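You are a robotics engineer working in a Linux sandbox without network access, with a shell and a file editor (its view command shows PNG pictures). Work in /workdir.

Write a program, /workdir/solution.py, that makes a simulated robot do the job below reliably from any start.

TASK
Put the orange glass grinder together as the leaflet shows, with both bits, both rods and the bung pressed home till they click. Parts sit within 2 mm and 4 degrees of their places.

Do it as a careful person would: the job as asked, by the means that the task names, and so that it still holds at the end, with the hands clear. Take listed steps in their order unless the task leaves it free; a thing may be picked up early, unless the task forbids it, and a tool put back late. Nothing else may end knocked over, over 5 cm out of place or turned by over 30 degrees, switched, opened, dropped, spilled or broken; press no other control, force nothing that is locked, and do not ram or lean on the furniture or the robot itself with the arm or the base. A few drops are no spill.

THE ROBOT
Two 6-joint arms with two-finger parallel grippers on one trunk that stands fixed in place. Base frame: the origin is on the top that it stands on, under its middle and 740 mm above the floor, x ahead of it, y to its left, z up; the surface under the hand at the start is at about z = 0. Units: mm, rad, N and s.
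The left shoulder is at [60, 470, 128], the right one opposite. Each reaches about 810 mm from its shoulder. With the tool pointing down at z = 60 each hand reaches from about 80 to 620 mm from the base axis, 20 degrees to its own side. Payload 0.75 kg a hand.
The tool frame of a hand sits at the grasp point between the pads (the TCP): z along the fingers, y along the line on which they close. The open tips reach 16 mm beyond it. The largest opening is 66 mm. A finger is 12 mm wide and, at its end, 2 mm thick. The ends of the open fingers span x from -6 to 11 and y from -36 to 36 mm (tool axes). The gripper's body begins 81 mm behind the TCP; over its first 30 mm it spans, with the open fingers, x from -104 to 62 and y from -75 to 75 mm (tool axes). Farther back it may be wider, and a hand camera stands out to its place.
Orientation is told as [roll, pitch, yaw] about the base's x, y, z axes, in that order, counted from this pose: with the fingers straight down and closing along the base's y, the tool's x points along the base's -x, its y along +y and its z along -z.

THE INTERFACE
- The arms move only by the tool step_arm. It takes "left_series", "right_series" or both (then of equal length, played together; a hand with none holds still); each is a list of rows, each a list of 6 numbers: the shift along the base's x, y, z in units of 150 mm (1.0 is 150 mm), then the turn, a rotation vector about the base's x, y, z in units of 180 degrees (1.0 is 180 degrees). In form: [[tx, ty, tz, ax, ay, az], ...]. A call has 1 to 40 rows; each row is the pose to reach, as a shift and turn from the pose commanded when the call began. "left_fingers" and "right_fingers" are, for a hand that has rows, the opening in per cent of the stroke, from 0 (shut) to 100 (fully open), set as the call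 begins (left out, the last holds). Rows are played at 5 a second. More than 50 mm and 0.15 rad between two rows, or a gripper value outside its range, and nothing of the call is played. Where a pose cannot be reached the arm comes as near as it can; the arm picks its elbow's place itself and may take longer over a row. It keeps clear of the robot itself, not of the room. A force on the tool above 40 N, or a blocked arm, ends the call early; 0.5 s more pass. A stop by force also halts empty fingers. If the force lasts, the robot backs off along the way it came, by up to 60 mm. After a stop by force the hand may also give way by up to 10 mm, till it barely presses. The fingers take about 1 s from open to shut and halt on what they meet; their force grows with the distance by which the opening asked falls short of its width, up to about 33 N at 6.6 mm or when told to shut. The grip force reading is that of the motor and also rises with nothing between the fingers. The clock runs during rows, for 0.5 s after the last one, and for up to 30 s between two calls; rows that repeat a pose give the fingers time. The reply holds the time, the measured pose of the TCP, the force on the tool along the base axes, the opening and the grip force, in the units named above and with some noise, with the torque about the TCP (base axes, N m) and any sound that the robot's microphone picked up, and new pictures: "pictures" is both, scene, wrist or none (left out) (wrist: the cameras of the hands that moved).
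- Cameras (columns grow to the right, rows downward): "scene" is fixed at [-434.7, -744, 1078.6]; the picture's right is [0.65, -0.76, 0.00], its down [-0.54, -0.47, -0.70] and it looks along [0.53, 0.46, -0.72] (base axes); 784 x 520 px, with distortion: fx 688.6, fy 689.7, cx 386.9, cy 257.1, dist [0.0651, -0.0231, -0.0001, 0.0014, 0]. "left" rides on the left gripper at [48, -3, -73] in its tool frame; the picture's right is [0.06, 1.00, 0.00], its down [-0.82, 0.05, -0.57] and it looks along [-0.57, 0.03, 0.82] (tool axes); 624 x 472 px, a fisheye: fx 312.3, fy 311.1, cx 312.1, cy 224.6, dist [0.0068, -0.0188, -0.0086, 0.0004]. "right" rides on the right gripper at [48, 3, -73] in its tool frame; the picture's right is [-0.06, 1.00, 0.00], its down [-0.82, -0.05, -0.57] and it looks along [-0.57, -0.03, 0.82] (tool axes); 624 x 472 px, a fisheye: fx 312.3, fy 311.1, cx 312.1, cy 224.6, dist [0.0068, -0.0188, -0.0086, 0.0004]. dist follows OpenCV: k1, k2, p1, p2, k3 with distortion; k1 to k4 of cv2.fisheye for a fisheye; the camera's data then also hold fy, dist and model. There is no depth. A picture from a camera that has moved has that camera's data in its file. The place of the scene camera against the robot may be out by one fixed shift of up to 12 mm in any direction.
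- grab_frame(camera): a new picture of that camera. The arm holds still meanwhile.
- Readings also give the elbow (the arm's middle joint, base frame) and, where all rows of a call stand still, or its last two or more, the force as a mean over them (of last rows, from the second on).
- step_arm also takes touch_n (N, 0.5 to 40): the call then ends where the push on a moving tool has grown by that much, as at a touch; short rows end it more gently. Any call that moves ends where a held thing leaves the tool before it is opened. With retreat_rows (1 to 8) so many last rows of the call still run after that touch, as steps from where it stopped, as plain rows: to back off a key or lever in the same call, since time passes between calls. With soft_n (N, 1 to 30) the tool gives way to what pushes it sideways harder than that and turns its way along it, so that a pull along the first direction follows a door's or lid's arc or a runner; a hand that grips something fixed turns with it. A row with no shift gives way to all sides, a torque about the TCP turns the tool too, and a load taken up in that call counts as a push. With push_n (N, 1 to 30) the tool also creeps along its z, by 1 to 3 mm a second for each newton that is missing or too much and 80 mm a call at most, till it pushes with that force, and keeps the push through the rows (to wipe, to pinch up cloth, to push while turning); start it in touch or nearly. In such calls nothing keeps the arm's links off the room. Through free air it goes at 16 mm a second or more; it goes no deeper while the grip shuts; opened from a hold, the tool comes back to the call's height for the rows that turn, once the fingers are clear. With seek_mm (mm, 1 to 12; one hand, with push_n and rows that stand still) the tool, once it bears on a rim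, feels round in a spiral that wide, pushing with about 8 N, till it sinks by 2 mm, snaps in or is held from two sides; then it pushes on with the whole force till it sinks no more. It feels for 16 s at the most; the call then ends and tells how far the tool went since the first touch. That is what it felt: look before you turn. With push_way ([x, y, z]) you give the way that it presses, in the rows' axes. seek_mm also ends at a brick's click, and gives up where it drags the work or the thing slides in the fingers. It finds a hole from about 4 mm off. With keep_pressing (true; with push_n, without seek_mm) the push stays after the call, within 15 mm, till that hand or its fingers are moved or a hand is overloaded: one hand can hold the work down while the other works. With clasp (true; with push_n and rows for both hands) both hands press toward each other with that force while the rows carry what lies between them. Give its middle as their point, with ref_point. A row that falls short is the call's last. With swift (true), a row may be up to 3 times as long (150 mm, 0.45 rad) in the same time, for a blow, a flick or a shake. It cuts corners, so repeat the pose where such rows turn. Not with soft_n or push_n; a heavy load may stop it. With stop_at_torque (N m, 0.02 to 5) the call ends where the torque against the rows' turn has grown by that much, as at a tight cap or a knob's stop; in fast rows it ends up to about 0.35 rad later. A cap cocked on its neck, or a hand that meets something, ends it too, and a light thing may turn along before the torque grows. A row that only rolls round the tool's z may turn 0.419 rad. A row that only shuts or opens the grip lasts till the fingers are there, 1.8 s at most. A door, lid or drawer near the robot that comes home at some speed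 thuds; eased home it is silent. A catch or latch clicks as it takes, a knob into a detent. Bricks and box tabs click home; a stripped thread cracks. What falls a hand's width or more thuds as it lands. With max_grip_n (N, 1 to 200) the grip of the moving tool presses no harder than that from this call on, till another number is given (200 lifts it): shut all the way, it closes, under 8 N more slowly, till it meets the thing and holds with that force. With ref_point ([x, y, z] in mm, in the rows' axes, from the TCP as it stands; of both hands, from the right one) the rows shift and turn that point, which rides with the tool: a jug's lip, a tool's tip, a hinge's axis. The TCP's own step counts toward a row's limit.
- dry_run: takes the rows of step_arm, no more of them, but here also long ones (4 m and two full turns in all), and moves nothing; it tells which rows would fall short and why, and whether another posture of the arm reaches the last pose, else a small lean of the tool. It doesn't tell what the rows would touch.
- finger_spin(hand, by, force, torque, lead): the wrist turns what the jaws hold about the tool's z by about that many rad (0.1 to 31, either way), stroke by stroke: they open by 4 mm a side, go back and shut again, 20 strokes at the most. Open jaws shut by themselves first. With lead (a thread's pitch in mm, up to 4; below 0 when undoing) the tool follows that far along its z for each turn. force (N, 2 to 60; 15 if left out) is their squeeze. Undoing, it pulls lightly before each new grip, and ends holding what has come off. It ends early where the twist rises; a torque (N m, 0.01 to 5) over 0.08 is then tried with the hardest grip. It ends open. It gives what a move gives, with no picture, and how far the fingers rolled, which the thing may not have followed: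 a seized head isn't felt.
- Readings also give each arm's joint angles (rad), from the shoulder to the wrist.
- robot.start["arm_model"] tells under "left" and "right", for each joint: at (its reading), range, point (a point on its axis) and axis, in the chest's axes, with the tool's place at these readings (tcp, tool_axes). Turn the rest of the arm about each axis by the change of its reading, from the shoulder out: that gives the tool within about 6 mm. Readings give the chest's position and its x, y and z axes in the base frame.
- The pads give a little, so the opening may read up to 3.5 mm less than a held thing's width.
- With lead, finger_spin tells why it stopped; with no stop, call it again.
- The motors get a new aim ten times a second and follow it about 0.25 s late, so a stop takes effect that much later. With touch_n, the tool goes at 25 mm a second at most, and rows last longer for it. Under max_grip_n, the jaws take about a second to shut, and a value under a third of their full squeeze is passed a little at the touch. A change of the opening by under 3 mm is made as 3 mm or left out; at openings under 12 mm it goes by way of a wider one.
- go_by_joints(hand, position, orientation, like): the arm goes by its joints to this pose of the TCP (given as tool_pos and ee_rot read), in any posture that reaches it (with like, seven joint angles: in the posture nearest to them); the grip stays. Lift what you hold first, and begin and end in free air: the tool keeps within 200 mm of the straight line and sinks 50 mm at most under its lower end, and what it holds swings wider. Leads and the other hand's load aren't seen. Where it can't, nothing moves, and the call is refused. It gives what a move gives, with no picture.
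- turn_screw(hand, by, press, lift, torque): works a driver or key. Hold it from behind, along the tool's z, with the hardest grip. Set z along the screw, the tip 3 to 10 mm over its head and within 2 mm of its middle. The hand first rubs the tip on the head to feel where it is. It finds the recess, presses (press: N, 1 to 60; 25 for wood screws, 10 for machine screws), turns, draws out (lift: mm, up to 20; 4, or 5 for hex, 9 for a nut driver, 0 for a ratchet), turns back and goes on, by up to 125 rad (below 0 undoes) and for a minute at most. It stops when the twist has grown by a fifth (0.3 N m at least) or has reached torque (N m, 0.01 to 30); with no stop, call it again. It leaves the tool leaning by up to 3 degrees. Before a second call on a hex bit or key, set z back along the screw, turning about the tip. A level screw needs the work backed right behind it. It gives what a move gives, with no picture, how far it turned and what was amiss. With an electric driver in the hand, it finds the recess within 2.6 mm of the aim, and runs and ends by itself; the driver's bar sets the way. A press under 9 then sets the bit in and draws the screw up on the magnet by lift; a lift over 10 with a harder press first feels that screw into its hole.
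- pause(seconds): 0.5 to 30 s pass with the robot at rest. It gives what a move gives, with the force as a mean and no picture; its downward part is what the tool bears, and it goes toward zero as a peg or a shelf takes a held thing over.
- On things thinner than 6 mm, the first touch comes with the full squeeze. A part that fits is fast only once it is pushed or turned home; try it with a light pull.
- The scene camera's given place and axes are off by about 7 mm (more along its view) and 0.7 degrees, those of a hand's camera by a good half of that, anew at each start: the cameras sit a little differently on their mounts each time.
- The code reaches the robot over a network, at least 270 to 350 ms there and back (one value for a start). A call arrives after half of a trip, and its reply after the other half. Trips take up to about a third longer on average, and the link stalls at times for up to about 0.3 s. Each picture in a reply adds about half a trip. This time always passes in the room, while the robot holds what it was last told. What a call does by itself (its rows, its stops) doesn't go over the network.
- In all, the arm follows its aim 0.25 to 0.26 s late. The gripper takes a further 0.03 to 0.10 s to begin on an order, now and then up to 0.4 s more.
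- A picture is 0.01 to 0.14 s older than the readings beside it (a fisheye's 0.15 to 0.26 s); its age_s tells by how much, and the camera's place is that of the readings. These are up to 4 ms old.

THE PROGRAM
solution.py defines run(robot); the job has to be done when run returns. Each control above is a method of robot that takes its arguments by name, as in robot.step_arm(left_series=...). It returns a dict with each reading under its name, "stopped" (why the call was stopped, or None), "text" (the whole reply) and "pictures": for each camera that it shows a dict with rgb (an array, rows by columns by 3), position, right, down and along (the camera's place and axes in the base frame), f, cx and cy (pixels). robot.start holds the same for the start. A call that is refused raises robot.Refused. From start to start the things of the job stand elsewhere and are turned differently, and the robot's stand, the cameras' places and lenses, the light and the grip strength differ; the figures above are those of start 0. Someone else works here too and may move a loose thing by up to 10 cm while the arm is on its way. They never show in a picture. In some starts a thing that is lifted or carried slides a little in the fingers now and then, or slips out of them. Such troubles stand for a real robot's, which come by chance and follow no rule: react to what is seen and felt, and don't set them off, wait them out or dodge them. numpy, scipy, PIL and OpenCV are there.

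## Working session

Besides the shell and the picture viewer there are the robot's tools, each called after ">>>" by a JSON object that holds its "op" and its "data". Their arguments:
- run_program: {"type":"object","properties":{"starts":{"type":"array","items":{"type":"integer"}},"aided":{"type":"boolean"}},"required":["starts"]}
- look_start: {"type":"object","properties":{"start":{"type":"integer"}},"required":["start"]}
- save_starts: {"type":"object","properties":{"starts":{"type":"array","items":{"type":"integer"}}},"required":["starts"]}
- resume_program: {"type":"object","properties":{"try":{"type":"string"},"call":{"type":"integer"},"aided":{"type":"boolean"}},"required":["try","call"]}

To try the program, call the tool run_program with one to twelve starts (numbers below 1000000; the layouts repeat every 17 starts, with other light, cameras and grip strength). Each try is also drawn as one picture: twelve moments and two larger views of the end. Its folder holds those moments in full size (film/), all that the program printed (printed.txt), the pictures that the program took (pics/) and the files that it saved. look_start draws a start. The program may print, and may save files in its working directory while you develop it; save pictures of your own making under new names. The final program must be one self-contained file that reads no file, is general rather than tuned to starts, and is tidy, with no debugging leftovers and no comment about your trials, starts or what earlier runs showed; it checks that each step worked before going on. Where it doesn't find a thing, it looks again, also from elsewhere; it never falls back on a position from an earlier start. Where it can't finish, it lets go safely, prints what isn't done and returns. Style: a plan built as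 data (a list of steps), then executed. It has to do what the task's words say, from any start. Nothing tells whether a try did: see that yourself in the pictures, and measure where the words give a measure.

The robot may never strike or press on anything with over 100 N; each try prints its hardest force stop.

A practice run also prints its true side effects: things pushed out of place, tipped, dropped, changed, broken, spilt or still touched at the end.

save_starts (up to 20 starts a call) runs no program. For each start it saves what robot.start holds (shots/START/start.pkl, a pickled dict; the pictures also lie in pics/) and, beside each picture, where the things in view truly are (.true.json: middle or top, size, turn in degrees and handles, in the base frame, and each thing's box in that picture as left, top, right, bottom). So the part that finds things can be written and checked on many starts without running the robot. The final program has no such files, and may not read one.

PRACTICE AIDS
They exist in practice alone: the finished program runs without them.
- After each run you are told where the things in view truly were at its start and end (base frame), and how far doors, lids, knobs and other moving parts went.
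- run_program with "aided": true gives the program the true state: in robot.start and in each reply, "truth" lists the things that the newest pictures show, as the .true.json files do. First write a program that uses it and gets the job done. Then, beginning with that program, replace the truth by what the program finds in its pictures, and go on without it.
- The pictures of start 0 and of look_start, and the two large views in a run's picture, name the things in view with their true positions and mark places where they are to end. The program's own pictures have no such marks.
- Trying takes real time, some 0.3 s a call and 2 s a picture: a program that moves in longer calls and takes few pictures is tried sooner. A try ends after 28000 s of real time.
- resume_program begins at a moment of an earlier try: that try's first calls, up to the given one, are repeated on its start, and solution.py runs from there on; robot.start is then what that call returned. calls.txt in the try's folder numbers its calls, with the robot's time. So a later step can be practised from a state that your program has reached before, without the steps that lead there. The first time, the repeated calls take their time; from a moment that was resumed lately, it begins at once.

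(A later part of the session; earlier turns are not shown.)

```bash
cd /workdir/dev; cat p40_arm.py p50_belief.py
```

```text
# ------------------------------------------------------------------ the arms

UPPER_ARM, FOREARM, HAND = np.array([59.55, 0, 300.0]), 300.0, 199.75
TOOL_AXES = np.array([[0, 0, 1], [0, 1, 0], [-1, 0, 0.0]])
LOW = np.array([-3.05, -1.81, -1.33, -3.05, 0.0, -3.05])
HIGH = np.array([3.05, 1.22, 1.53, 3.05, 2.19, 3.05])
MM_PER_RAD = np.array([450, 500, 400, 200, 200, 100.0])
STIFFNESS = np.array([150, 200, 310, 80, 125, 40.0]) * 1000  # N mm / rad
DOWN = np.diag([-1.0, 1, -1])


def about(axis, angles):
    """Rotation matrices about the x, y or z axis (0, 1, 2) for an array of angles."""
    R = np.zeros(np.shape(angles) + (3, 3))
    i, j = (axis + 1) % 3, (axis + 2) % 3
    R[..., axis, axis] = 1
    R[..., i, i] = R[..., j, j] = np.cos(angles)
    R[..., j, i] = np.sin(angles)
    R[..., i, j] = -np.sin(angles)
    return R


def links(q):
    """Elbow, wrist and tool frame, counted from the shoulder, for one or many sets of joint angles."""
    upper = about(2, q[..., 0]) @ about(1, q[..., 1])
    lower = upper @ about(1, q[..., 2])
    hand = lower @ about(0, q[..., 3]) @ about(1, q[..., 4]) @ about(0, q[..., 5])
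    elbow = upper @ UPPER_ARM
    wrist = elbow + FOREARM * lower[..., 0]
    T = np.zeros(q.shape[:-1] + (4, 4))
    T[..., :3, :3], T[..., :3, 3], T[..., 3, 3] = hand @ TOOL_AXES, wrist + HAND * hand[..., 0], 1
    return elbow, wrist, T


def forward(q):
    return links(q)[2]


def backward(T):
    """Joint angles for tool frames counted from the shoulder; out of reach, the arm is stretched."""
    wrist = T[..., :3, 3] - HAND * T[..., :3, 2]
    far, upper = np.linalg.norm(wrist, axis=-1), np.linalg.norm(UPPER_ARM)
    rise = np.arcsin(wrist[..., 2] / far)
    at_shoulder = np.arccos(np.clip((upper ** 2 + far ** 2 - FOREARM ** 2) / (2 * upper * far), -1, 1))
    at_wrist = np.arccos(np.clip((FOREARM ** 2 + far ** 2 - upper ** 2) / (2 * FOREARM * far), -1, 1))
    waist = np.arctan2(wrist[..., 1], wrist[..., 0])
    shoulder = np.arctan2(UPPER_ARM[2], UPPER_ARM[0]) - rise - at_shoulder
    R = about(1, rise - at_wrist) @ about(2, -waist) @ T[..., :3, :3] @ TOOL_AXES.T
    return np.stack([waist, shoulder, at_wrist - rise - shoulder, np.arctan2(R[..., 1, 0], -R[..., 2, 0]),
                     np.arccos(np.clip(R[..., 0, 0], -1, 1)), np.arctan2(R[..., 0, 1], R[..., 0, 2])], -1)


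def jacobian(q):
    """The nudge of the tool for a turn of each joint."""
    T = inverse(forward(q)) @ forward(q + 1e-6 * np.eye(6))
    return np.c_[T[:, :3, 3], T[:, 2, 1], T[:, 0, 2], T[:, 1, 0]].T / 1e-6


def over(waist, reach, height, lean=0):
    """Joint angles with the tool at that reach and height, leaning outward by so many degrees."""
    return backward(frame(rotation=turn(EZ * waist * DEG)) @ frame((reach, 0, height - 128), turn(-EY * lean * DEG) @ DOWN))


def dead_band(q):
    """How far each joint sags from its aim, and by how much more the aim must lead it before it turns."""
    reach = np.hypot(*links(q)[1][:2])
    return np.array([0, 0.053 * reach, 6.5, 0, 0, 0]) * 1e-3, np.array([3, 6 + 0.032 * reach, 3, 3.5, 4.5, 3.5]) * 1e-3


class Arm:
    """One arm in its own joint angles: where they are and what they are told."""

    WORTH_TURNING_BACK = np.array([1, 5, 3, 2, 2, 2]) * 1e-3

    def __init__(self, robot, name):
        self.robot, self.name = robot, name
        self.side = 1 if name == "left" else -1
        self.shoulder = frame(np.add(robot.start["arm_model"][name]["point"][1], robot.start["chest position"]))
        self.bias, self.heard = np.zeros(6), []
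        self.read(robot.start)
        self.lose_aim()

    def read(self, reply):
        self.reply = reply
        rotation = Rotation.from_euler("xyz", reply[self.name + "_ee_rot"]).as_matrix() @ DOWN
        self.joints = backward(inverse(self.shoulder) @ frame(reply[self.name + "_tool_pos"], rotation))
        self.opening = reply[self.name + "_grip_width"]
        self.force = np.array(reply[self.name + "_force"])
        self.heard += re.findall("heard:(.*)", reply.get("text", ""))

    def lose_aim(self):
        """After the robot has moved the aim by itself, it can only be guessed."""
        self.aim, self.aim_known = self.joints - dead_band(self.joints)[0] + self.bias, False

    def regain_aim(self):
        """Sets an unknown aim outright to where the arm stands."""
        if not self.aim_known:
            self.bias = np.zeros(6)
            self.lose_aim()
            T = self.shoulder @ forward(self.aim)
            try:
                self.read(self.robot.go_by_joints(hand=self.name, position=T[:3, 3].tolist(), like=list(self.reply[self.name + "_joint angles"]),
                                                  orientation=Rotation.from_matrix(T[:3, :3] @ DOWN).as_euler("xyz").tolist()))
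                self.aim_known = True
            except self.robot.Refused:
                pass

    def lead(self, path):
        """Aims that take the joints along the path in spite of their friction, and which way each is driven last."""
        aims, anchor, aim, driven = [], self.joints, self.aim, np.zeros(6)
        for q in path:
            sag, play = dead_band(q)
            way = np.sign(q - anchor)
            back = way * (aim - anchor + sag - self.bias) < 0
            moved = np.abs(q - anchor) > np.where(back, self.WORTH_TURNING_BACK, 0.0007)
            aim = np.where(moved, q - sag + self.bias + way * play, aim)
            anchor, driven = np.where(moved, q, anchor), np.where(moved, way, driven)
            aims.append(aim)
        return np.array(aims), driven

    def send(self, aims, opening=None, **options):
        """Plays the aims, with rows put in where they lie too far apart; tells why it stopped early."""
        rows = [self.aim]
        for aim in aims:
            d = offset(forward(rows[-1]), forward(aim))
            n = int(max(np.linalg.norm(d[:3]) / 46, np.linalg.norm(d[3:]) / 0.14)) + 1
            rows += list(np.linspace(rows[-1], aim, n + 1)[1:])
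        rows = np.array(rows[1:])
        if opening is not None:
            options[self.name + "_fingers"] = float(np.clip(opening / 0.66, 0, 100))
        while len(rows):
            start, T = forward(self.aim), forward(rows[:40])
            turns = Rotation.from_matrix(T[:, :3, :3] @ start[:3, :3].T).as_rotvec()
            n = int(np.argmax(np.r_[np.linalg.norm(turns, axis=1), 4] > 2.9))
            series = np.c_[(T[:, :3, 3] - start[:3, 3]) / 150, turns / np.pi][:n]
            self.read(self.robot.step_arm(**{self.name + "_series": series.tolist()}, **options))
            self.aim, rows = rows[n - 1], rows[n:]
            astray = "out of reach" in self.reply["text"] or np.abs(self.aim - self.joints).max() > 0.16
            if self.reply["stopped"] or astray:
                self.lose_aim()
                return self.reply["stopped"] or ("the arm fell short of its way" if astray else None)
        return None

    def follow(self, path, **options):
        """Moves through free air along the path of joint angles, and learns from where the joints come to rest."""
        before = self.joints
        aims, driven = self.lead(path)
        stopped = self.send(np.vstack([aims, aims[-1], aims[-1]]), **options)
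        if not stopped:
            sag, play = dead_band(self.joints)
            miss = self.aim - self.joints + sag - driven * play - self.bias
            turned = (driven != 0) & (np.abs(self.joints - before) > 0.004)
            stuck = (driven != 0) & (miss * driven > 0)
            self.bias += np.where(turned | stuck, [0.4, 0.8, 0.6, 0.4, 0.4, 0.4] * miss, 0)
        return stopped


# ------------------------------------------------------------------ where things are

class Belief:
    """A tree of frames with one joint covariance (a Kalman filter): arms, cameras and things.

    An arm's true tool is its foot, then its joints with their fixed errors, then a small bend
    that changes with posture.
    """

    BEND, PLAY = spread(0.8, 0.8, 0.8, 0.2, 0.2, 0.2), spread(0.55, 0.55, 0.15, 0.1, 0.1, 0.5)

    def __init__(self, arms):
        self.pose, self.parent, self.slot, self.P = {}, {}, {}, np.zeros((0, 0))
        self.errors, self.joints, self.seated, self.scores = {}, {}, {}, {}
        for arm in arms:
            self.errors[arm.name + " joints"], self.joints[arm.name + " joints"] = np.zeros(6), arm.joints
            self.place(arm.name + " foot", arm.shoulder, None, spread(2, 2, 2, 0.4, 0.4, 0.4))
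            self.place(arm.name + " joints", np.eye(4), arm.name + " foot", np.diag(np.square(np.array([1.2, 0.7, 0.7, 3, 1.8, 2]) * DEG)))
            self.place(arm.name, np.eye(4), arm.name + " joints", self.BEND)

    def place(self, name, pose, parent, covariance):
        """Puts a frame at a pose on its parent and forgets what was known of it."""
        if name not in self.slot:
            self.slot[name] = slice(len(self.P), len(self.P) + 6)
            self.P = np.pad(self.P, (0, 6))
        s = self.slot[name]
        self.pose[name], self.parent[name] = pose, parent
        self.P[s], self.P[:, s] = 0, 0
        self.P[s, s] = covariance

    def seat(self, name, pose, parent):
        self.seated[name] = pose, parent
        self.shake()

    def shake(self):
        """Seated parts may have shifted, but only within the play of their seats."""
        for name, seat in self.seated.items():
            self.place(name, *seat, self.PLAY)

    def things(self):
        return [name for name in KINDS if name in self.pose]

    def riders(self, name):
        """The things that stand on this one, or on those."""
        direct = [rider for rider in self.things() if self.parent[rider] == name]
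        return direct + [rider for under in direct for rider in self.riders(under)]

    def tops(self, points, but):
        """The heights of whatever lies under these points."""
        eye = np.r_[np.mean(points, 0)[:2], 1e4]
        rays = unit(points - eye)
        depth = cast_all([(KINDS[name].shape, frame(-eye) @ self.where(name)) for name in self.things() if name not in but], rays)[0]
        return np.maximum(eye[2] + depth * rays[:, 2], 0)

    def loosen(self, name, covariance, axes=None):
        """Allows for an unseen move; the covariance is in the axes of that pose in the frame."""
        A = np.eye(6) if axes is None else riding(inverse(axes))
        self.P[self.slot[name], self.slot[name]] += A @ covariance @ A.T

    def track(self, arm):
        """Takes over the arm's joint readings."""
        key, s = arm.name + " joints", self.slot[arm.name]
        keep = np.exp(-np.linalg.norm(arm.joints - self.joints[key]) / 1.5)
        self.joints[key] = arm.joints
        self.pose[arm.name] = nudge(np.eye(4), keep * offset(np.eye(4), self.pose[arm.name]))
        self.P[s] *= keep
        self.P[:, s] *= keep
        self.P[s, s] += (1.01 - keep ** 2) * self.BEND

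    def chain(self, name):
        if name is None:
            return np.eye(4), np.zeros((6, len(self.P)))
        T, J = self.chain(self.parent[name])
        step, own = self.pose[name], np.eye(6)
        if name in self.errors:
            q = self.joints[name] + self.errors[name]
            step, own = forward(q), jacobian(q)
        J = riding(step) @ J
        J[:, self.slot[name]] += own
        return T @ step, J

    def relation(self, name, seen_from):
        (A, JA), (B, JB) = self.chain(seen_from), self.chain(name)
        T = inverse(A) @ B
        return T, JB - riding(T) @ JA

    def where(self, name, seen_from=None):
        return self.relation(name, seen_from)[0]

    def doubt(self, name, seen_from=None):
        H = self.relation(name, seen_from)[1]
        return H @ self.P @ H.T

    def hang(self, name, parent):
        """From now on the frame rides on another parent."""
        T, H = self.relation(name, parent)
        F = np.eye(len(self.P))
        F[self.slot[name]] = H
        self.pose[name], self.parent[name], self.scores[name], self.P = T, parent, 0, F @ self.P @ F.T

    def observe(self, name, seen_from, pose, info, pull=np.zeros(6), blur=np.zeros((6, 6))):
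        """Takes in a measured pose with its normal equations; blur is an error that they leave out."""
        done = np.zeros(len(self.P))
        for _ in range(2):
            T, H = self.relation(name, seen_from)
            gain = self.P @ H.T @ np.linalg.inv(np.eye(6) + info @ (H @ self.P @ H.T + blur))
            change = gain @ (info @ (offset(T, pose) + H @ done) + pull) - done
            done += change
            for key, s in self.slot.items():
                if key in self.errors:
                    self.errors[key] = self.errors[key] + change[s]
                else:
                    self.pose[key] = nudge(self.pose[key], change[s])
        self.P -= gain @ info @ H @ self.P
        self.P = (self.P + self.P.T) / 2

    def surprise(self, name, seen_from, pose, info, pull, blur):
        """Chi-square of such a measurement against what is believed."""
        T, H = self.relation(name, seen_from)
        noise = np.linalg.inv(info + np.linalg.inv(spread(50, 50, 50, 60, 60, 60)))
        miss = offset(T, pose) + noise @ pull
        return float(miss @ np.linalg.solve(H @ self.P @ H.T + blur + noise, miss))

    def joints_for(self, hand, tools):
        """The joint readings that put the true tool at these poses."""
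        return backward(inverse(self.pose[hand + " foot"]) @ tools @ inverse(self.pose[hand])) - self.errors[hand + " joints"]

    def links_at(self, hand, q):
        """The true elbow, wrist and tool for joint readings."""
        foot = self.pose[hand + " foot"]
        elbow, wrist, T = links(q + self.errors[hand + " joints"])
        return apply(foot, elbow), apply(foot, wrist), foot @ T @ self.pose[hand]
```

```bash
cd /workdir/dev; cat p55_view.py p60_room.py
```

```text
# ------------------------------------------------------------------ finding things in a picture

STILL = spread(0.1, 0.1, 0.15, 0.05, 0.05, 0.05)


class Sight:
    """How a thing expected at some pose, with that covariance, shows in a picture.

    Colours narrow down a vague pose before the edges are fitted. A thing that rides on another,
    or in a hand, mirrors what is near it; so its edges count for more than its colours.
    """

    def __init__(self, view, shape, T, covariance, others, parent=None):
        picture, self.fit, self.score, self.support, self.merit = view.picture, None, 0.0, 0.0, 0.0
        patch = Patch(picture, shape, T, others)
        self.distance = np.linalg.norm(apply(T, np.mean(shape.bounds, 0)))
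        reach = np.ptp(shape.bounds, axis=0).max() / 2
        vague = np.sqrt(np.trace(covariance[:3, :3]) + reach ** 2 * np.trace(covariance[3:, 3:])) / self.distance > 0.016
        vague &= parent is None
        if vague and len(patch.points) > 30:
            patch = Patch(picture, shape, patch.search(covariance), others)
            patch = Patch(picture, shape, patch.search(covariance / 16, 4), others)
        _, self.agreement, self.share = patch.rate()
        if not vague or self.share > 0.1 and self.agreement > 0.25:
            fit = functools.partial(Fit, picture, shape, others=others, parent=parent)
            self.fit = fit(patch.pose, covariance, slack=3.0 if vague else None)
            while shape.period and self.fit.support > 40 and self.fit.score < 0.76:  # a pattern nearly fits one period aside, too
                beside = [fit(self.fit.pose @ frame(shape.period * way), spread(1, 1, 1, 1, 1, 1)) for way in (EX, -EX, EY, -EY)]
                best = max(beside, key=lambda other: other.merit)
                if best.merit < self.fit.merit + 12:
                    break
                self.fit = best
            self.score, self.support, self.merit = self.fit.score, self.fit.support, self.fit.merit
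            _, self.agreement, self.share = Patch(picture, shape, self.fit.pose, others).rate()
        pixels = np.median(np.ptp(shape.bounds, axis=0)) * picture.focal[0] / self.distance
        self.agreement = min(1.0, self.agreement * (1 + 6 / pixels))  # blur dulls the colours of what looks small
        self.worth = self.score * self.agreement
        self.good = self.support > 6 and self.score > 0.38 and self.agreement > 0.4 and self.worth > 0.24
        self.good |= not vague and self.support > 10 and self.score > (0.34 if parent in HANDS else 0.44 if parent and reach < 20 else 0.52)


class View:
    """A picture of a hand's camera, held against the belief."""

    def __init__(self, belief, hand, picture):
        self.belief, self.hand, self.picture, self.camera = belief, hand, picture, hand + " camera"
        self.seen, self.hints = [], []

    def bodies(self, but=()):
        """The known things, as the camera should see them."""
        things = [(KINDS[name].shape, self.belief.where(name, self.camera)) for name in self.belief.things() if name not in but]
        return things + [(FIXED, inverse(self.belief.where(self.camera)))]

    def shows(self, name):
        """The share of the thing that should be in view."""
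        return Patch(self.picture, KINDS[name].shape, self.belief.where(name, self.camera), self.bodies([name])).rate()[2]

    def sight(self, name, slack=0, start=np.zeros(6)):
        T, covariance = nudge(self.belief.where(name, self.camera), start), self.belief.doubt(name, self.camera)
        return Sight(self, KINDS[name].shape, T, covariance + self.blur(name) + slack, self.bodies([name]), self.belief.parent[name])

    def blur(self, name):
        """What a fit is off by, beyond its own noise."""
        kind = KINDS[name]
        far = np.linalg.norm(apply(self.belief.where(name, self.camera), kind.middle)) / 100
        mm, degrees = 0.05 + 0.08 * far, 0.05 + 5 * far / kind.size.max()
        return spread(mm, mm, mm, degrees, degrees, degrees)

    def learn(self, name, sight, limit=60):
        """Takes a sight into the belief, unless it is poor or at odds with it."""
        if not sight.good:
            return False
        measured = (name, self.camera, sight.fit.pose, sight.fit.info, sight.fit.pull, self.blur(name))
        sight.surprise = self.belief.surprise(*measured)
        if sight.surprise < limit:
            self.belief.observe(*measured)
            self.belief.scores[name] = max(sight.score, self.belief.scores.get(name, 0))
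        return sight.surprise < limit

    def floors(self, ray, but):
        """The heights of the flat tops on which a small thing on that ray could stand."""
        eye = self.belief.where(self.camera)
        way, heights = eye[:3, :3] @ ray, np.arange(140, 0, -2.0)
        tops = self.belief.tops(eye[:3, 3] + np.outer((heights - eye[2, 3]) / way[2], way), but)
        tops = tops[(heights - tops < 26) & np.logical_and.accumulate(heights > tops)]
        return [floor for floor in (0, STAND_TOP, TOP, TOP + LEDGE + PLATE) if np.sum(np.abs(tops - floor) < 5) > 2]

    def blobs(self, kind, but):
        """Rays to spots of the thing's colours that nothing known accounts for, with the heights of what may lie under them."""
        picture, eye = self.picture, self.belief.where(self.camera)
        mask = (np.max([picture.likeness(c) for c in kind.colours], 0) > 0.5) & (picture.clear > 0)
        v, u = (2 * i for i in np.nonzero(mask[::2, ::2]))
        rays = picture.rays(np.c_[u, v])
        down = rays @ eye[:3, :3].T
        ground = eye[:3, 3] - down * (eye[2, 3] / np.minimum(down[:, 2:], -1e-3))
        colour, inner = (cast_all(self.bodies(but), rays, shrink)[2] for shrink in (-3.0, 1.5))
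        alike = [NAMES.index(c) for c in kind.colours + ["white"] * ("steel" in kind.colours)]
        keep = (np.abs(ground[:, :2] - (300, 0)) < (480, 700)).all(1) & ~np.isin(colour, alike)
        keep &= (colour > 0) == (inner > 0)  # along an outline, colours mix
        if "leaflet" in self.belief.things() and "leaflet" not in but:
            keep &= np.isinf(cast_all([(KINDS["leaflet"].shape, self.belief.where("leaflet", self.camera))], rays, -6.0)[0])
        mask = np.zeros((mask.shape[0] // 2 + 1, mask.shape[1] // 2 + 1), np.uint8)
        mask[v[keep] // 2, u[keep] // 2] = 1
        count, labels = cv2.connectedComponents(cv2.dilate(mask, np.ones((3, 3), np.uint8)))
        label, table, found = labels[v // 2, u // 2] * keep, picture.likeness("table")[::2, ::2] > 0.4, []
        for i in np.flatnonzero(np.bincount(label, minlength=count)[1:] > 2) + 1:
            ray = unit(rays[label == i].mean(0))
            slope = -(eye[2, :3] @ ray)
            heights = slope > 0.35 and (self.floors(ray, but) or [0] * int(kind.size.max() > 100))
            if not heights:
                continue
            area = np.sum(label == i) * (2 * (eye[2, 3] - heights[0]) / slope / picture.focal[0]) ** 2
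            blob = (labels == i).astype(np.uint8)[:table.shape[0], :table.shape[1]]
            ring = (cv2.dilate(blob, np.ones((5, 5), np.uint8)) > blob) & (picture.clear[::2, ::2] > 0)
            ratio = area / np.prod(np.sort(kind.size)[1:])
            if 0.03 < ratio < 4 and (np.mean(colour[label == i] > 0) > 0.5 or table[ring].sum() > 0.3 * ring.sum()):
                found.append((abs(np.log(ratio / 0.7)), ray, heights))
        return [blob[1:] for blob in sorted(found, key=lambda blob: blob[0])[:4]]

    def attempt(self, shape, guess, covariance, but, odds=1):
        """The sight of a shape near a guessed pose, with its rank among other guesses."""
        self.belief.place("guess", guess, None, covariance)
        T, doubt = self.belief.where("guess", self.camera), self.belief.doubt("guess", self.camera)
        sight = Sight(self, shape, T, doubt + STILL, self.bodies(but))
        sight.guess, sight.covariance = guess, covariance
        sight.rank = (sight.good, odds * sight.worth * sight.support * sight.distance)
        return sight

    def guesses(self, kind, shape, rest, ray, height, others):
        """Poses in which the thing would rest so with its colour on that ray, the likeliest first."""
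        eye, rated, size = self.belief.where(self.camera), [], kind.size.max()
        same = kind.repeats if abs(rest[2, 2]) > 0.99 else 1
        for yaw in np.arange(0, 360 / same, 22.5 if size > 100 else 30) if same else [0]:
            T = frame((0, 0, height), turn(EZ * yaw * DEG)) @ rest
            middle, way = apply(T, kind.marked), eye[:3, :3] @ ray
            T = frame(eye[:3, 3] + way * (middle[2] - eye[2, 3]) / way[2] - middle) @ T
            patch = Patch(self.picture, shape, inverse(eye) @ T, others)
            for mm in (5,) if size < 100 else (35, 10) if rest is not kind.rests[0] else ():
                if len(patch.points) > 30:
                    patch = Patch(self.picture, shape, patch.search(lying(T, mm, 10), 3), others)
            rated.append((patch.rate()[0], eye @ patch.pose))
        return [T for _, T in sorted(rated, key=lambda pair: -pair[0])]

    def examine(self, name, ray, heights, but):
        """The best sight of the thing on that ray."""
        kind, others, sights = KINDS[name], self.bodies(but), []
        load = {rider: self.belief.where(rider, name)[:3, 3] for rider in self.belief.riders(name)}
        load = ON_STAND if name == "stand" and name not in self.belief.things() else load
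        shape, mm = kind.shape.loaded([(KINDS[rider].shape, shift) for rider, shift in load.items()]), 0.15 * kind.size.max()
        for rest, odds in zip(kind.rests, kind.odds):
            propped = kind.size.max() > 100 and rest is not kind.rests[0]  # what holds it up needn't be under the spot
            for height in (0, STAND_TOP / 2, STAND_TOP) if propped else heights:
                for T in self.guesses(kind, shape, rest, ray, height, others)[:6 if kind.size.max() < 25 else 2]:
                    sights.append(self.attempt(shape, T, lying(T, mm, 14, height > 0), but, odds))
        best, tested = max(sights, key=lambda sight: sight.rank), None
        while best.fit and kind.repeats == 1 and best is not tested and len(sights) < 11:
            found, tested = level(self.belief.where(self.camera) @ best.fit.pose, best.guess), best
            for quarter in range(1, 4) if kind.size[0] / kind.size[1] < 1.2 else [2]:
                T = found @ frame(rotation=turn(EZ * quarter * np.pi / 2))
                sights.append(self.attempt(shape, T, lying(T, 0.3 * mm, 3, T[2, 3] > 1), but))
            best = max(sights, key=lambda sight: sight.rank)
        return best

    def leaflet(self):
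        """Sights of the leaflet, for which each orange picture on white is taken as its view from above."""
        picture, eye = self.picture, self.belief.where(self.camera)
        paper = cv2.blur(picture.likeness("white") * picture.clear, (51, 51)) > 0.3
        printed = cv2.blur(picture.likeness("orange") * picture.clear * paper, (9, 9)) > 0.12
        _, _, boxes, _ = cv2.connectedComponentsWithStats(printed.astype(np.uint8))
        T = frame(rotation=turn(-EZ * np.pi / 2)) @ KINDS["leaflet"].rests[0]
        panel, sights = apply(T, (102, 0, 44)), []
        for box in sorted(boxes[1:], key=lambda box: -box[2] * box[3])[:8]:
            way = eye[:3, :3] @ picture.rays(box[:2] + box[2:4] / 2)
            if min(box[2:4]) > 22 and way[2] < -0.3:
                guess = frame(eye[:3, 3] + way * (panel[2] - eye[2, 3]) / way[2] - panel) @ T
                A = riding(frame((-102, 0, -44)))
                sights.append(self.attempt(KINDS["leaflet"].shape, guess, A @ lying(T, 8, 8) @ A.T + spread(1, 1, 1, 1, 0.3, 0.3), ["leaflet"]))
        return [sight for sight in sights if sight.support > 16]

    def find(self, name):
        """Looks all over the picture for the thing, and tells whether it was found. Spots that might be it are kept as hints."""
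        b, kind, but = self.belief, KINDS[name], [name] + self.belief.riders(name)
        twins = [apply(b.where(n, self.camera), kind.middle) for n in b.things() if n != name and KINDS[n] is kind]
        sights = self.leaflet() if name == "leaflet" else []
        for ray, heights in [] if name == "leaflet" else self.blobs(kind, but):
            sight = self.examine(name, ray, heights, but)
            self.hints.append((sight.worth + 0.2 * (heights == [0]), name, apply(sight.guess, kind.middle)))
            rivals = [n for n in KINDS if n != name and n not in b.seated and KINDS[n].colours is kind.colours is YELLOWS]
            if sight.good and all(self.examine(n, ray, heights, but).worth < sight.worth for n in rivals):
                if all(angle_between(apply(sight.fit.pose, kind.middle), twin) * sight.distance > 25 for twin in twins):
                    sights.append(sight)
        if b.parent.get(name, "") is None and not b.riders(name) and self.shows(name) > 0.6:
            sights.append(self.attempt(kind.shape, b.where(name), lying(b.where(name), 2, 4), but))
        sights = [s for s in sights if s.good and s.worth > 0.28 and s.score > 0.44 and (name == "leaflet" or s.share > 0.6 and s.distance < 620)]
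        if not sights:
            return False
        best = max(sights, key=lambda sight: sight.rank)
        T = level(self.belief.where(self.camera) @ best.fit.pose, best.guess)
        for rider, shift in ON_STAND.items() if name == "stand" and name not in self.belief.things() else ():
            self.belief.place(rider, frame(shift), name, spread(0.6, 0.6, 0.3, 1.5, 1.5, 0.5))
        self.belief.place(name, T, None, best.covariance + lying(T, 60, 30) - lying(T, 0, 0))
        if not kind.repeats:  # a round thing's own turn means nothing, so it is kept from wandering
            self.belief.observe(name, None, T, np.diag([0, 0, 0, 0, 0, 1e6]))
        return self.learn(name, best, np.inf)

    def slacks(self, name):
        """Covariances of how the thing may have moved unseen, a little and a lot; in the fingers it slides down and swivels."""
        belief, parent = self.belief, self.belief.parent[name]
        if parent is None:
            return [lying(belief.where(name), 4, 4)]
        if name in belief.seated:
            return [belief.PLAY / 4]
        if parent not in HANDS:
            return [spread(1.5, 1.5, 1.5, 2, 2, 2), spread(4, 4, 4, 5, 5, 5)]
        A, down = riding(inverse(PAD) @ belief.pose[name]), np.r_[belief.where(parent)[2, :3] * (1, 0, 1), 0, 0, 0]
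        return [A @ (spread(mm, 0.3, mm, 0.7, degrees, 0.7) + 16 * np.outer(down, down)) @ A.T for mm, degrees in ((1, 2), (2.5, 9))]

    def follow(self, name, least):
        """Learns from the thing if at least that share should be in view, and if it is about where it was.
        A held thing that fits worse than it did is looked for more widely."""
        belief, held = self.belief, self.belief.parent[name] in HANDS
        T = belief.where(name, self.camera)
        if np.linalg.norm(T[:3, 3]) > 550 or self.shows(name) < least:
            return False
        first, slacks = self.sight(name), self.slacks(name)
        if first.score > 0.62 and not held and self.learn(name, first):
            return True
        worse = held and first.score < 0.87 * belief.scores.get(name, 0)
        for slack in slacks[1:] if worse else slacks:
            starts = [(slack, np.zeros(6))] + [(slack, start) for start in main_ways(slack) if not first.good]
            if worse:
                A = riding(inverse(PAD) @ belief.pose[name])
                starts += [(slacks[0], A[:, 4] * degrees * DEG) for degrees in range(-18, 19, 4)]
            rated = []
            for covariance, start in starts:
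                sight = self.sight(name, covariance, start)
                moved = offset(T, sight.fit.pose) if sight.fit else start
                rated.append((sight.merit - 0.4 * moved @ np.linalg.solve(slack + self.blur(name), moved), sight))
            merit, second = max(rated, key=lambda pair: pair[0])
            if merit < first.merit + 1.5 + 0.03 * first.support and self.learn(name, first, 30):
                return True
            if second.good and second.score > 0.45:
                belief.loosen(name, slack)
                return self.learn(name, second)
        return False


def main_ways(covariance):
    """The three largest moves that the covariance makes likely, either way."""
    scale = np.array([1, 1, 1, 30, 30, 30])
    sizes, ways = np.linalg.eigh(covariance * np.outer(scale, scale))
    ways = (1.5 * ways * np.sqrt(np.abs(sizes))).T[3:] / scale
    return np.vstack([ways, -ways])


def lying(T, mm, degrees, askew=False):
    """Covariance of a thing at T that may be shifted and turned on a level top."""
    A = riding(frame(rotation=T[:3, :3]))
    return A @ (spread(mm, mm, 3, 6, 6, degrees) if askew else spread(mm, mm, 0.2, 0.15, 0.15, degrees)) @ A.T


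def level(T, like):
    """The pose nearest to T that rests as `like` does."""
    R = T[:3, :3] @ like[:3, :3].T
    return frame((*T[:2, 3], like[2, 3]), turn(EZ * np.arctan2(R[1, 0] - R[0, 1], R[0, 0] + R[1, 1])) @ like[:3, :3])


# ------------------------------------------------------------------ keeping clear of things

def finger_span(z):
    """From where to where a finger reaches along the tool's x."""
    return max(-2 - 0.37 * (16 - z), -30), min(8 + 0.19 * (16 - z) + 0.35 * max(0, -25 - z), 28)


def pad_edges(opening):
    """Points along the edges of the fingers' inner faces, as spheres of no size."""
    return np.array([(x, side * opening / 2, z, 0) for z in range(16, -30, -3) for x in finger_span(z) for side in (1, -1)])


def hand_spheres(opening):
    """The gripper as spheres (x, y, z, radius) in tool axes, the roomier the farther from the tips."""
    spheres = []
    for z in (15, 11, 6, 0, -7, -15, -25, -37, -50, -66):
        thick, (far, near) = min(2 + 0.4 * (15 - z), 26), finger_span(z)
        for x in np.linspace(far + thick / 2, near - thick / 2, 3):
            spheres += [(x, side * (opening + thick) / 2, z, thick / 2 + 0.03 * (15 - z)) for side in (1, -1)]
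    for x, y, z in itertools.product(np.linspace(-88, 46, 7), np.linspace(-59, 59, 6), (-97, -130)):
        spheres.append((x, y, z, 23))
    return np.array(spheres + [(54, 0, -84, 26), (0, 0, -165, 55)])


def body_spheres(shape):
    """A held thing as spheres that fill the box round it."""
    low, high = shape.bounds
    radius = min(high - low) / 2
    axes = [np.linspace(a + radius, b - radius, int(np.ceil((b - a - 2 * radius) / 14)) + 1) for a, b in zip(low, high)]
    return np.array([(*p, radius) for p in itertools.product(*axes)])


class Room:
    """What an arm has to keep clear of: the table, the robot itself, and things as (shape, pose) pairs."""

    def __init__(self, belief, hand, things, other_arm=np.zeros((0, 4))):
        self.belief, self.hand, self.balls = belief, hand, other_arm
        self.things = [(shape, inverse(T), *shape.bounds) for shape, T in things + [(FIXED, np.eye(4))]]

    def gaps(self, points, radii):
        """The free room round spheres, up to 40 mm."""
        flat, radii = points.reshape(-1, 3), np.broadcast_to(radii, points.shape[:-1]).ravel()
        gaps = np.minimum(flat[:, 2] - radii, 40)
        for shape, back, low, high in self.things:
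            local = apply(back, flat)
            near = np.flatnonzero(np.maximum(low - local, local - high).max(1) < gaps + radii)
            gaps[near] = np.minimum(gaps[near], shape.distance(local[near]) - radii[near])
        for ball in self.balls:
            gaps = np.minimum(gaps, np.linalg.norm(flat - ball[:3], axis=1) - ball[3] - radii)
        return gaps.reshape(points.shape[:-1])

    def clearance(self, q, spheres):
        """The least free room round the arm and these spheres on its tool, for each row of joint angles."""
        elbow, wrist, T = self.belief.links_at(self.hand, q)
        forearm = wrist[:, None] + np.linspace(0, 1, 5)[:, None] * (elbow - wrist)[:, None]
        points = spheres[:, :3] @ T[:, :3, :3].transpose(0, 2, 1) + T[:, None, :3, 3]
        return self.gaps(np.concatenate([points, forearm], 1), np.r_[spheres[:, 3], [55] * 5]).min(1)

    @staticmethod
    def detours(start, goal):
        """Corners for a way from start to goal: first the plain ones, then ones drawn at random."""
        up, rng = np.array([0, -1, 0, 0, 1, 0.0]), np.random.default_rng(0)
        for a, b in sorted(itertools.product((0, 0.08, 0.16, 0.3, 0.5), repeat=2), key=sum):
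            yield [start + a * up, goal + b * up]
        for (reach, height, lean), a in itertools.product(((300, 300, 0), (200, 300, 0), (420, 330, 15), (200, 380, 5)), (0, 0.1)):
            yield [start + a * up, *[np.r_[q[0], over(0, reach, height, lean)[1:5], q[5]] for q in (start, goal)], goal + a * up]
        for _ in range(250):
            high = over(0, rng.uniform(200, 450), rng.uniform(230, 380), rng.uniform(0, 25))
            high[0] = start[0] + rng.random() * (goal[0] - start[0]) + rng.normal(0, 0.35)
            a, b = rng.choice((0, 0.08, 0.16, 0.3), 2)
            yield [start + a * up, np.r_[high[:5], start[5]], np.r_[high[:5], goal[5]], goal + b * up]

    def route(self, start, goal, spheres):
        """A path of joint angles that keeps clear of things, or None."""
        ends = self.clearance(np.array([start, goal]), spheres)
        low, high = np.minimum(LOW + 0.12, np.minimum(start, goal)), np.maximum(HIGH - 0.12, np.maximum(start, goal))
        best = (-np.inf, None)
        for count, detour in enumerate(self.detours(start, goal)):
            corners = [start, *np.clip(detour, low, high), goal]
            path = np.vstack([[start]] + [np.linspace(a, b, int(np.linalg.norm((b - a) * MM_PER_RAD) / 14) + 2)[1:]
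                                          for a, b in zip(corners, corners[1:]) if np.any(a != b)])
            gone = np.r_[0, np.cumsum(np.linalg.norm(np.diff(path, axis=0) * MM_PER_RAD, axis=1))]
            wanted = np.minimum(35, np.minimum(ends[0] - 1 + 0.2 * gone, ends[1] - 1 + 0.2 * (gone[-1] - gone)))
            clearance = self.clearance(path, spheres)
            spare = np.min(clearance - wanted)
            if spare > best[0] and clearance.min() > min(*ends, 12) - 4:
                best = (spare, path)
            if best[0] >= -0.1 * max(0, count - 30):
                break
        return best[1]


def strain(q):
    """How ill postures suit the arm; infinite where it cannot take them."""
    margin = np.minimum(q - LOW, HIGH - q)
    cost = 8 * np.maximum(0, 0.45 - margin[..., 2]) ** 2 + 6 * np.maximum(0, 0.7 - margin[..., 4]) ** 2
    cost += 0.1 * q[..., 3] ** 2 + 0.02 * q[..., 5] ** 2 + 0.5 * np.maximum(0, 0.5 - margin[..., 5])
    return np.where((margin > [0.1, 0.1, 0.2, 0.6, 0.08, 0.15]).all(-1) & (q[..., 4] > 0.25), cost, np.inf)


def paced(path, pace=42):
    """Rows along a path, so many mm apart, eased in and out."""
    steps = np.abs(np.diff(path, axis=0))
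    steps = np.maximum(np.linalg.norm(steps * MM_PER_RAD, axis=1), steps[:, 3:].max(1) * 330)
    gone = np.r_[0, np.cumsum(steps + 1e-9)]
    speeds = np.ones(int(gone[-1] / pace) + 3)
    speeds[0], speeds[-2:] = 0.5, (0.6, 0.25)
    marks = np.cumsum(speeds) / speeds.sum() * gone[-1]
    return np.stack([np.interp(marks, gone, column) for column in path.T], 1)
```

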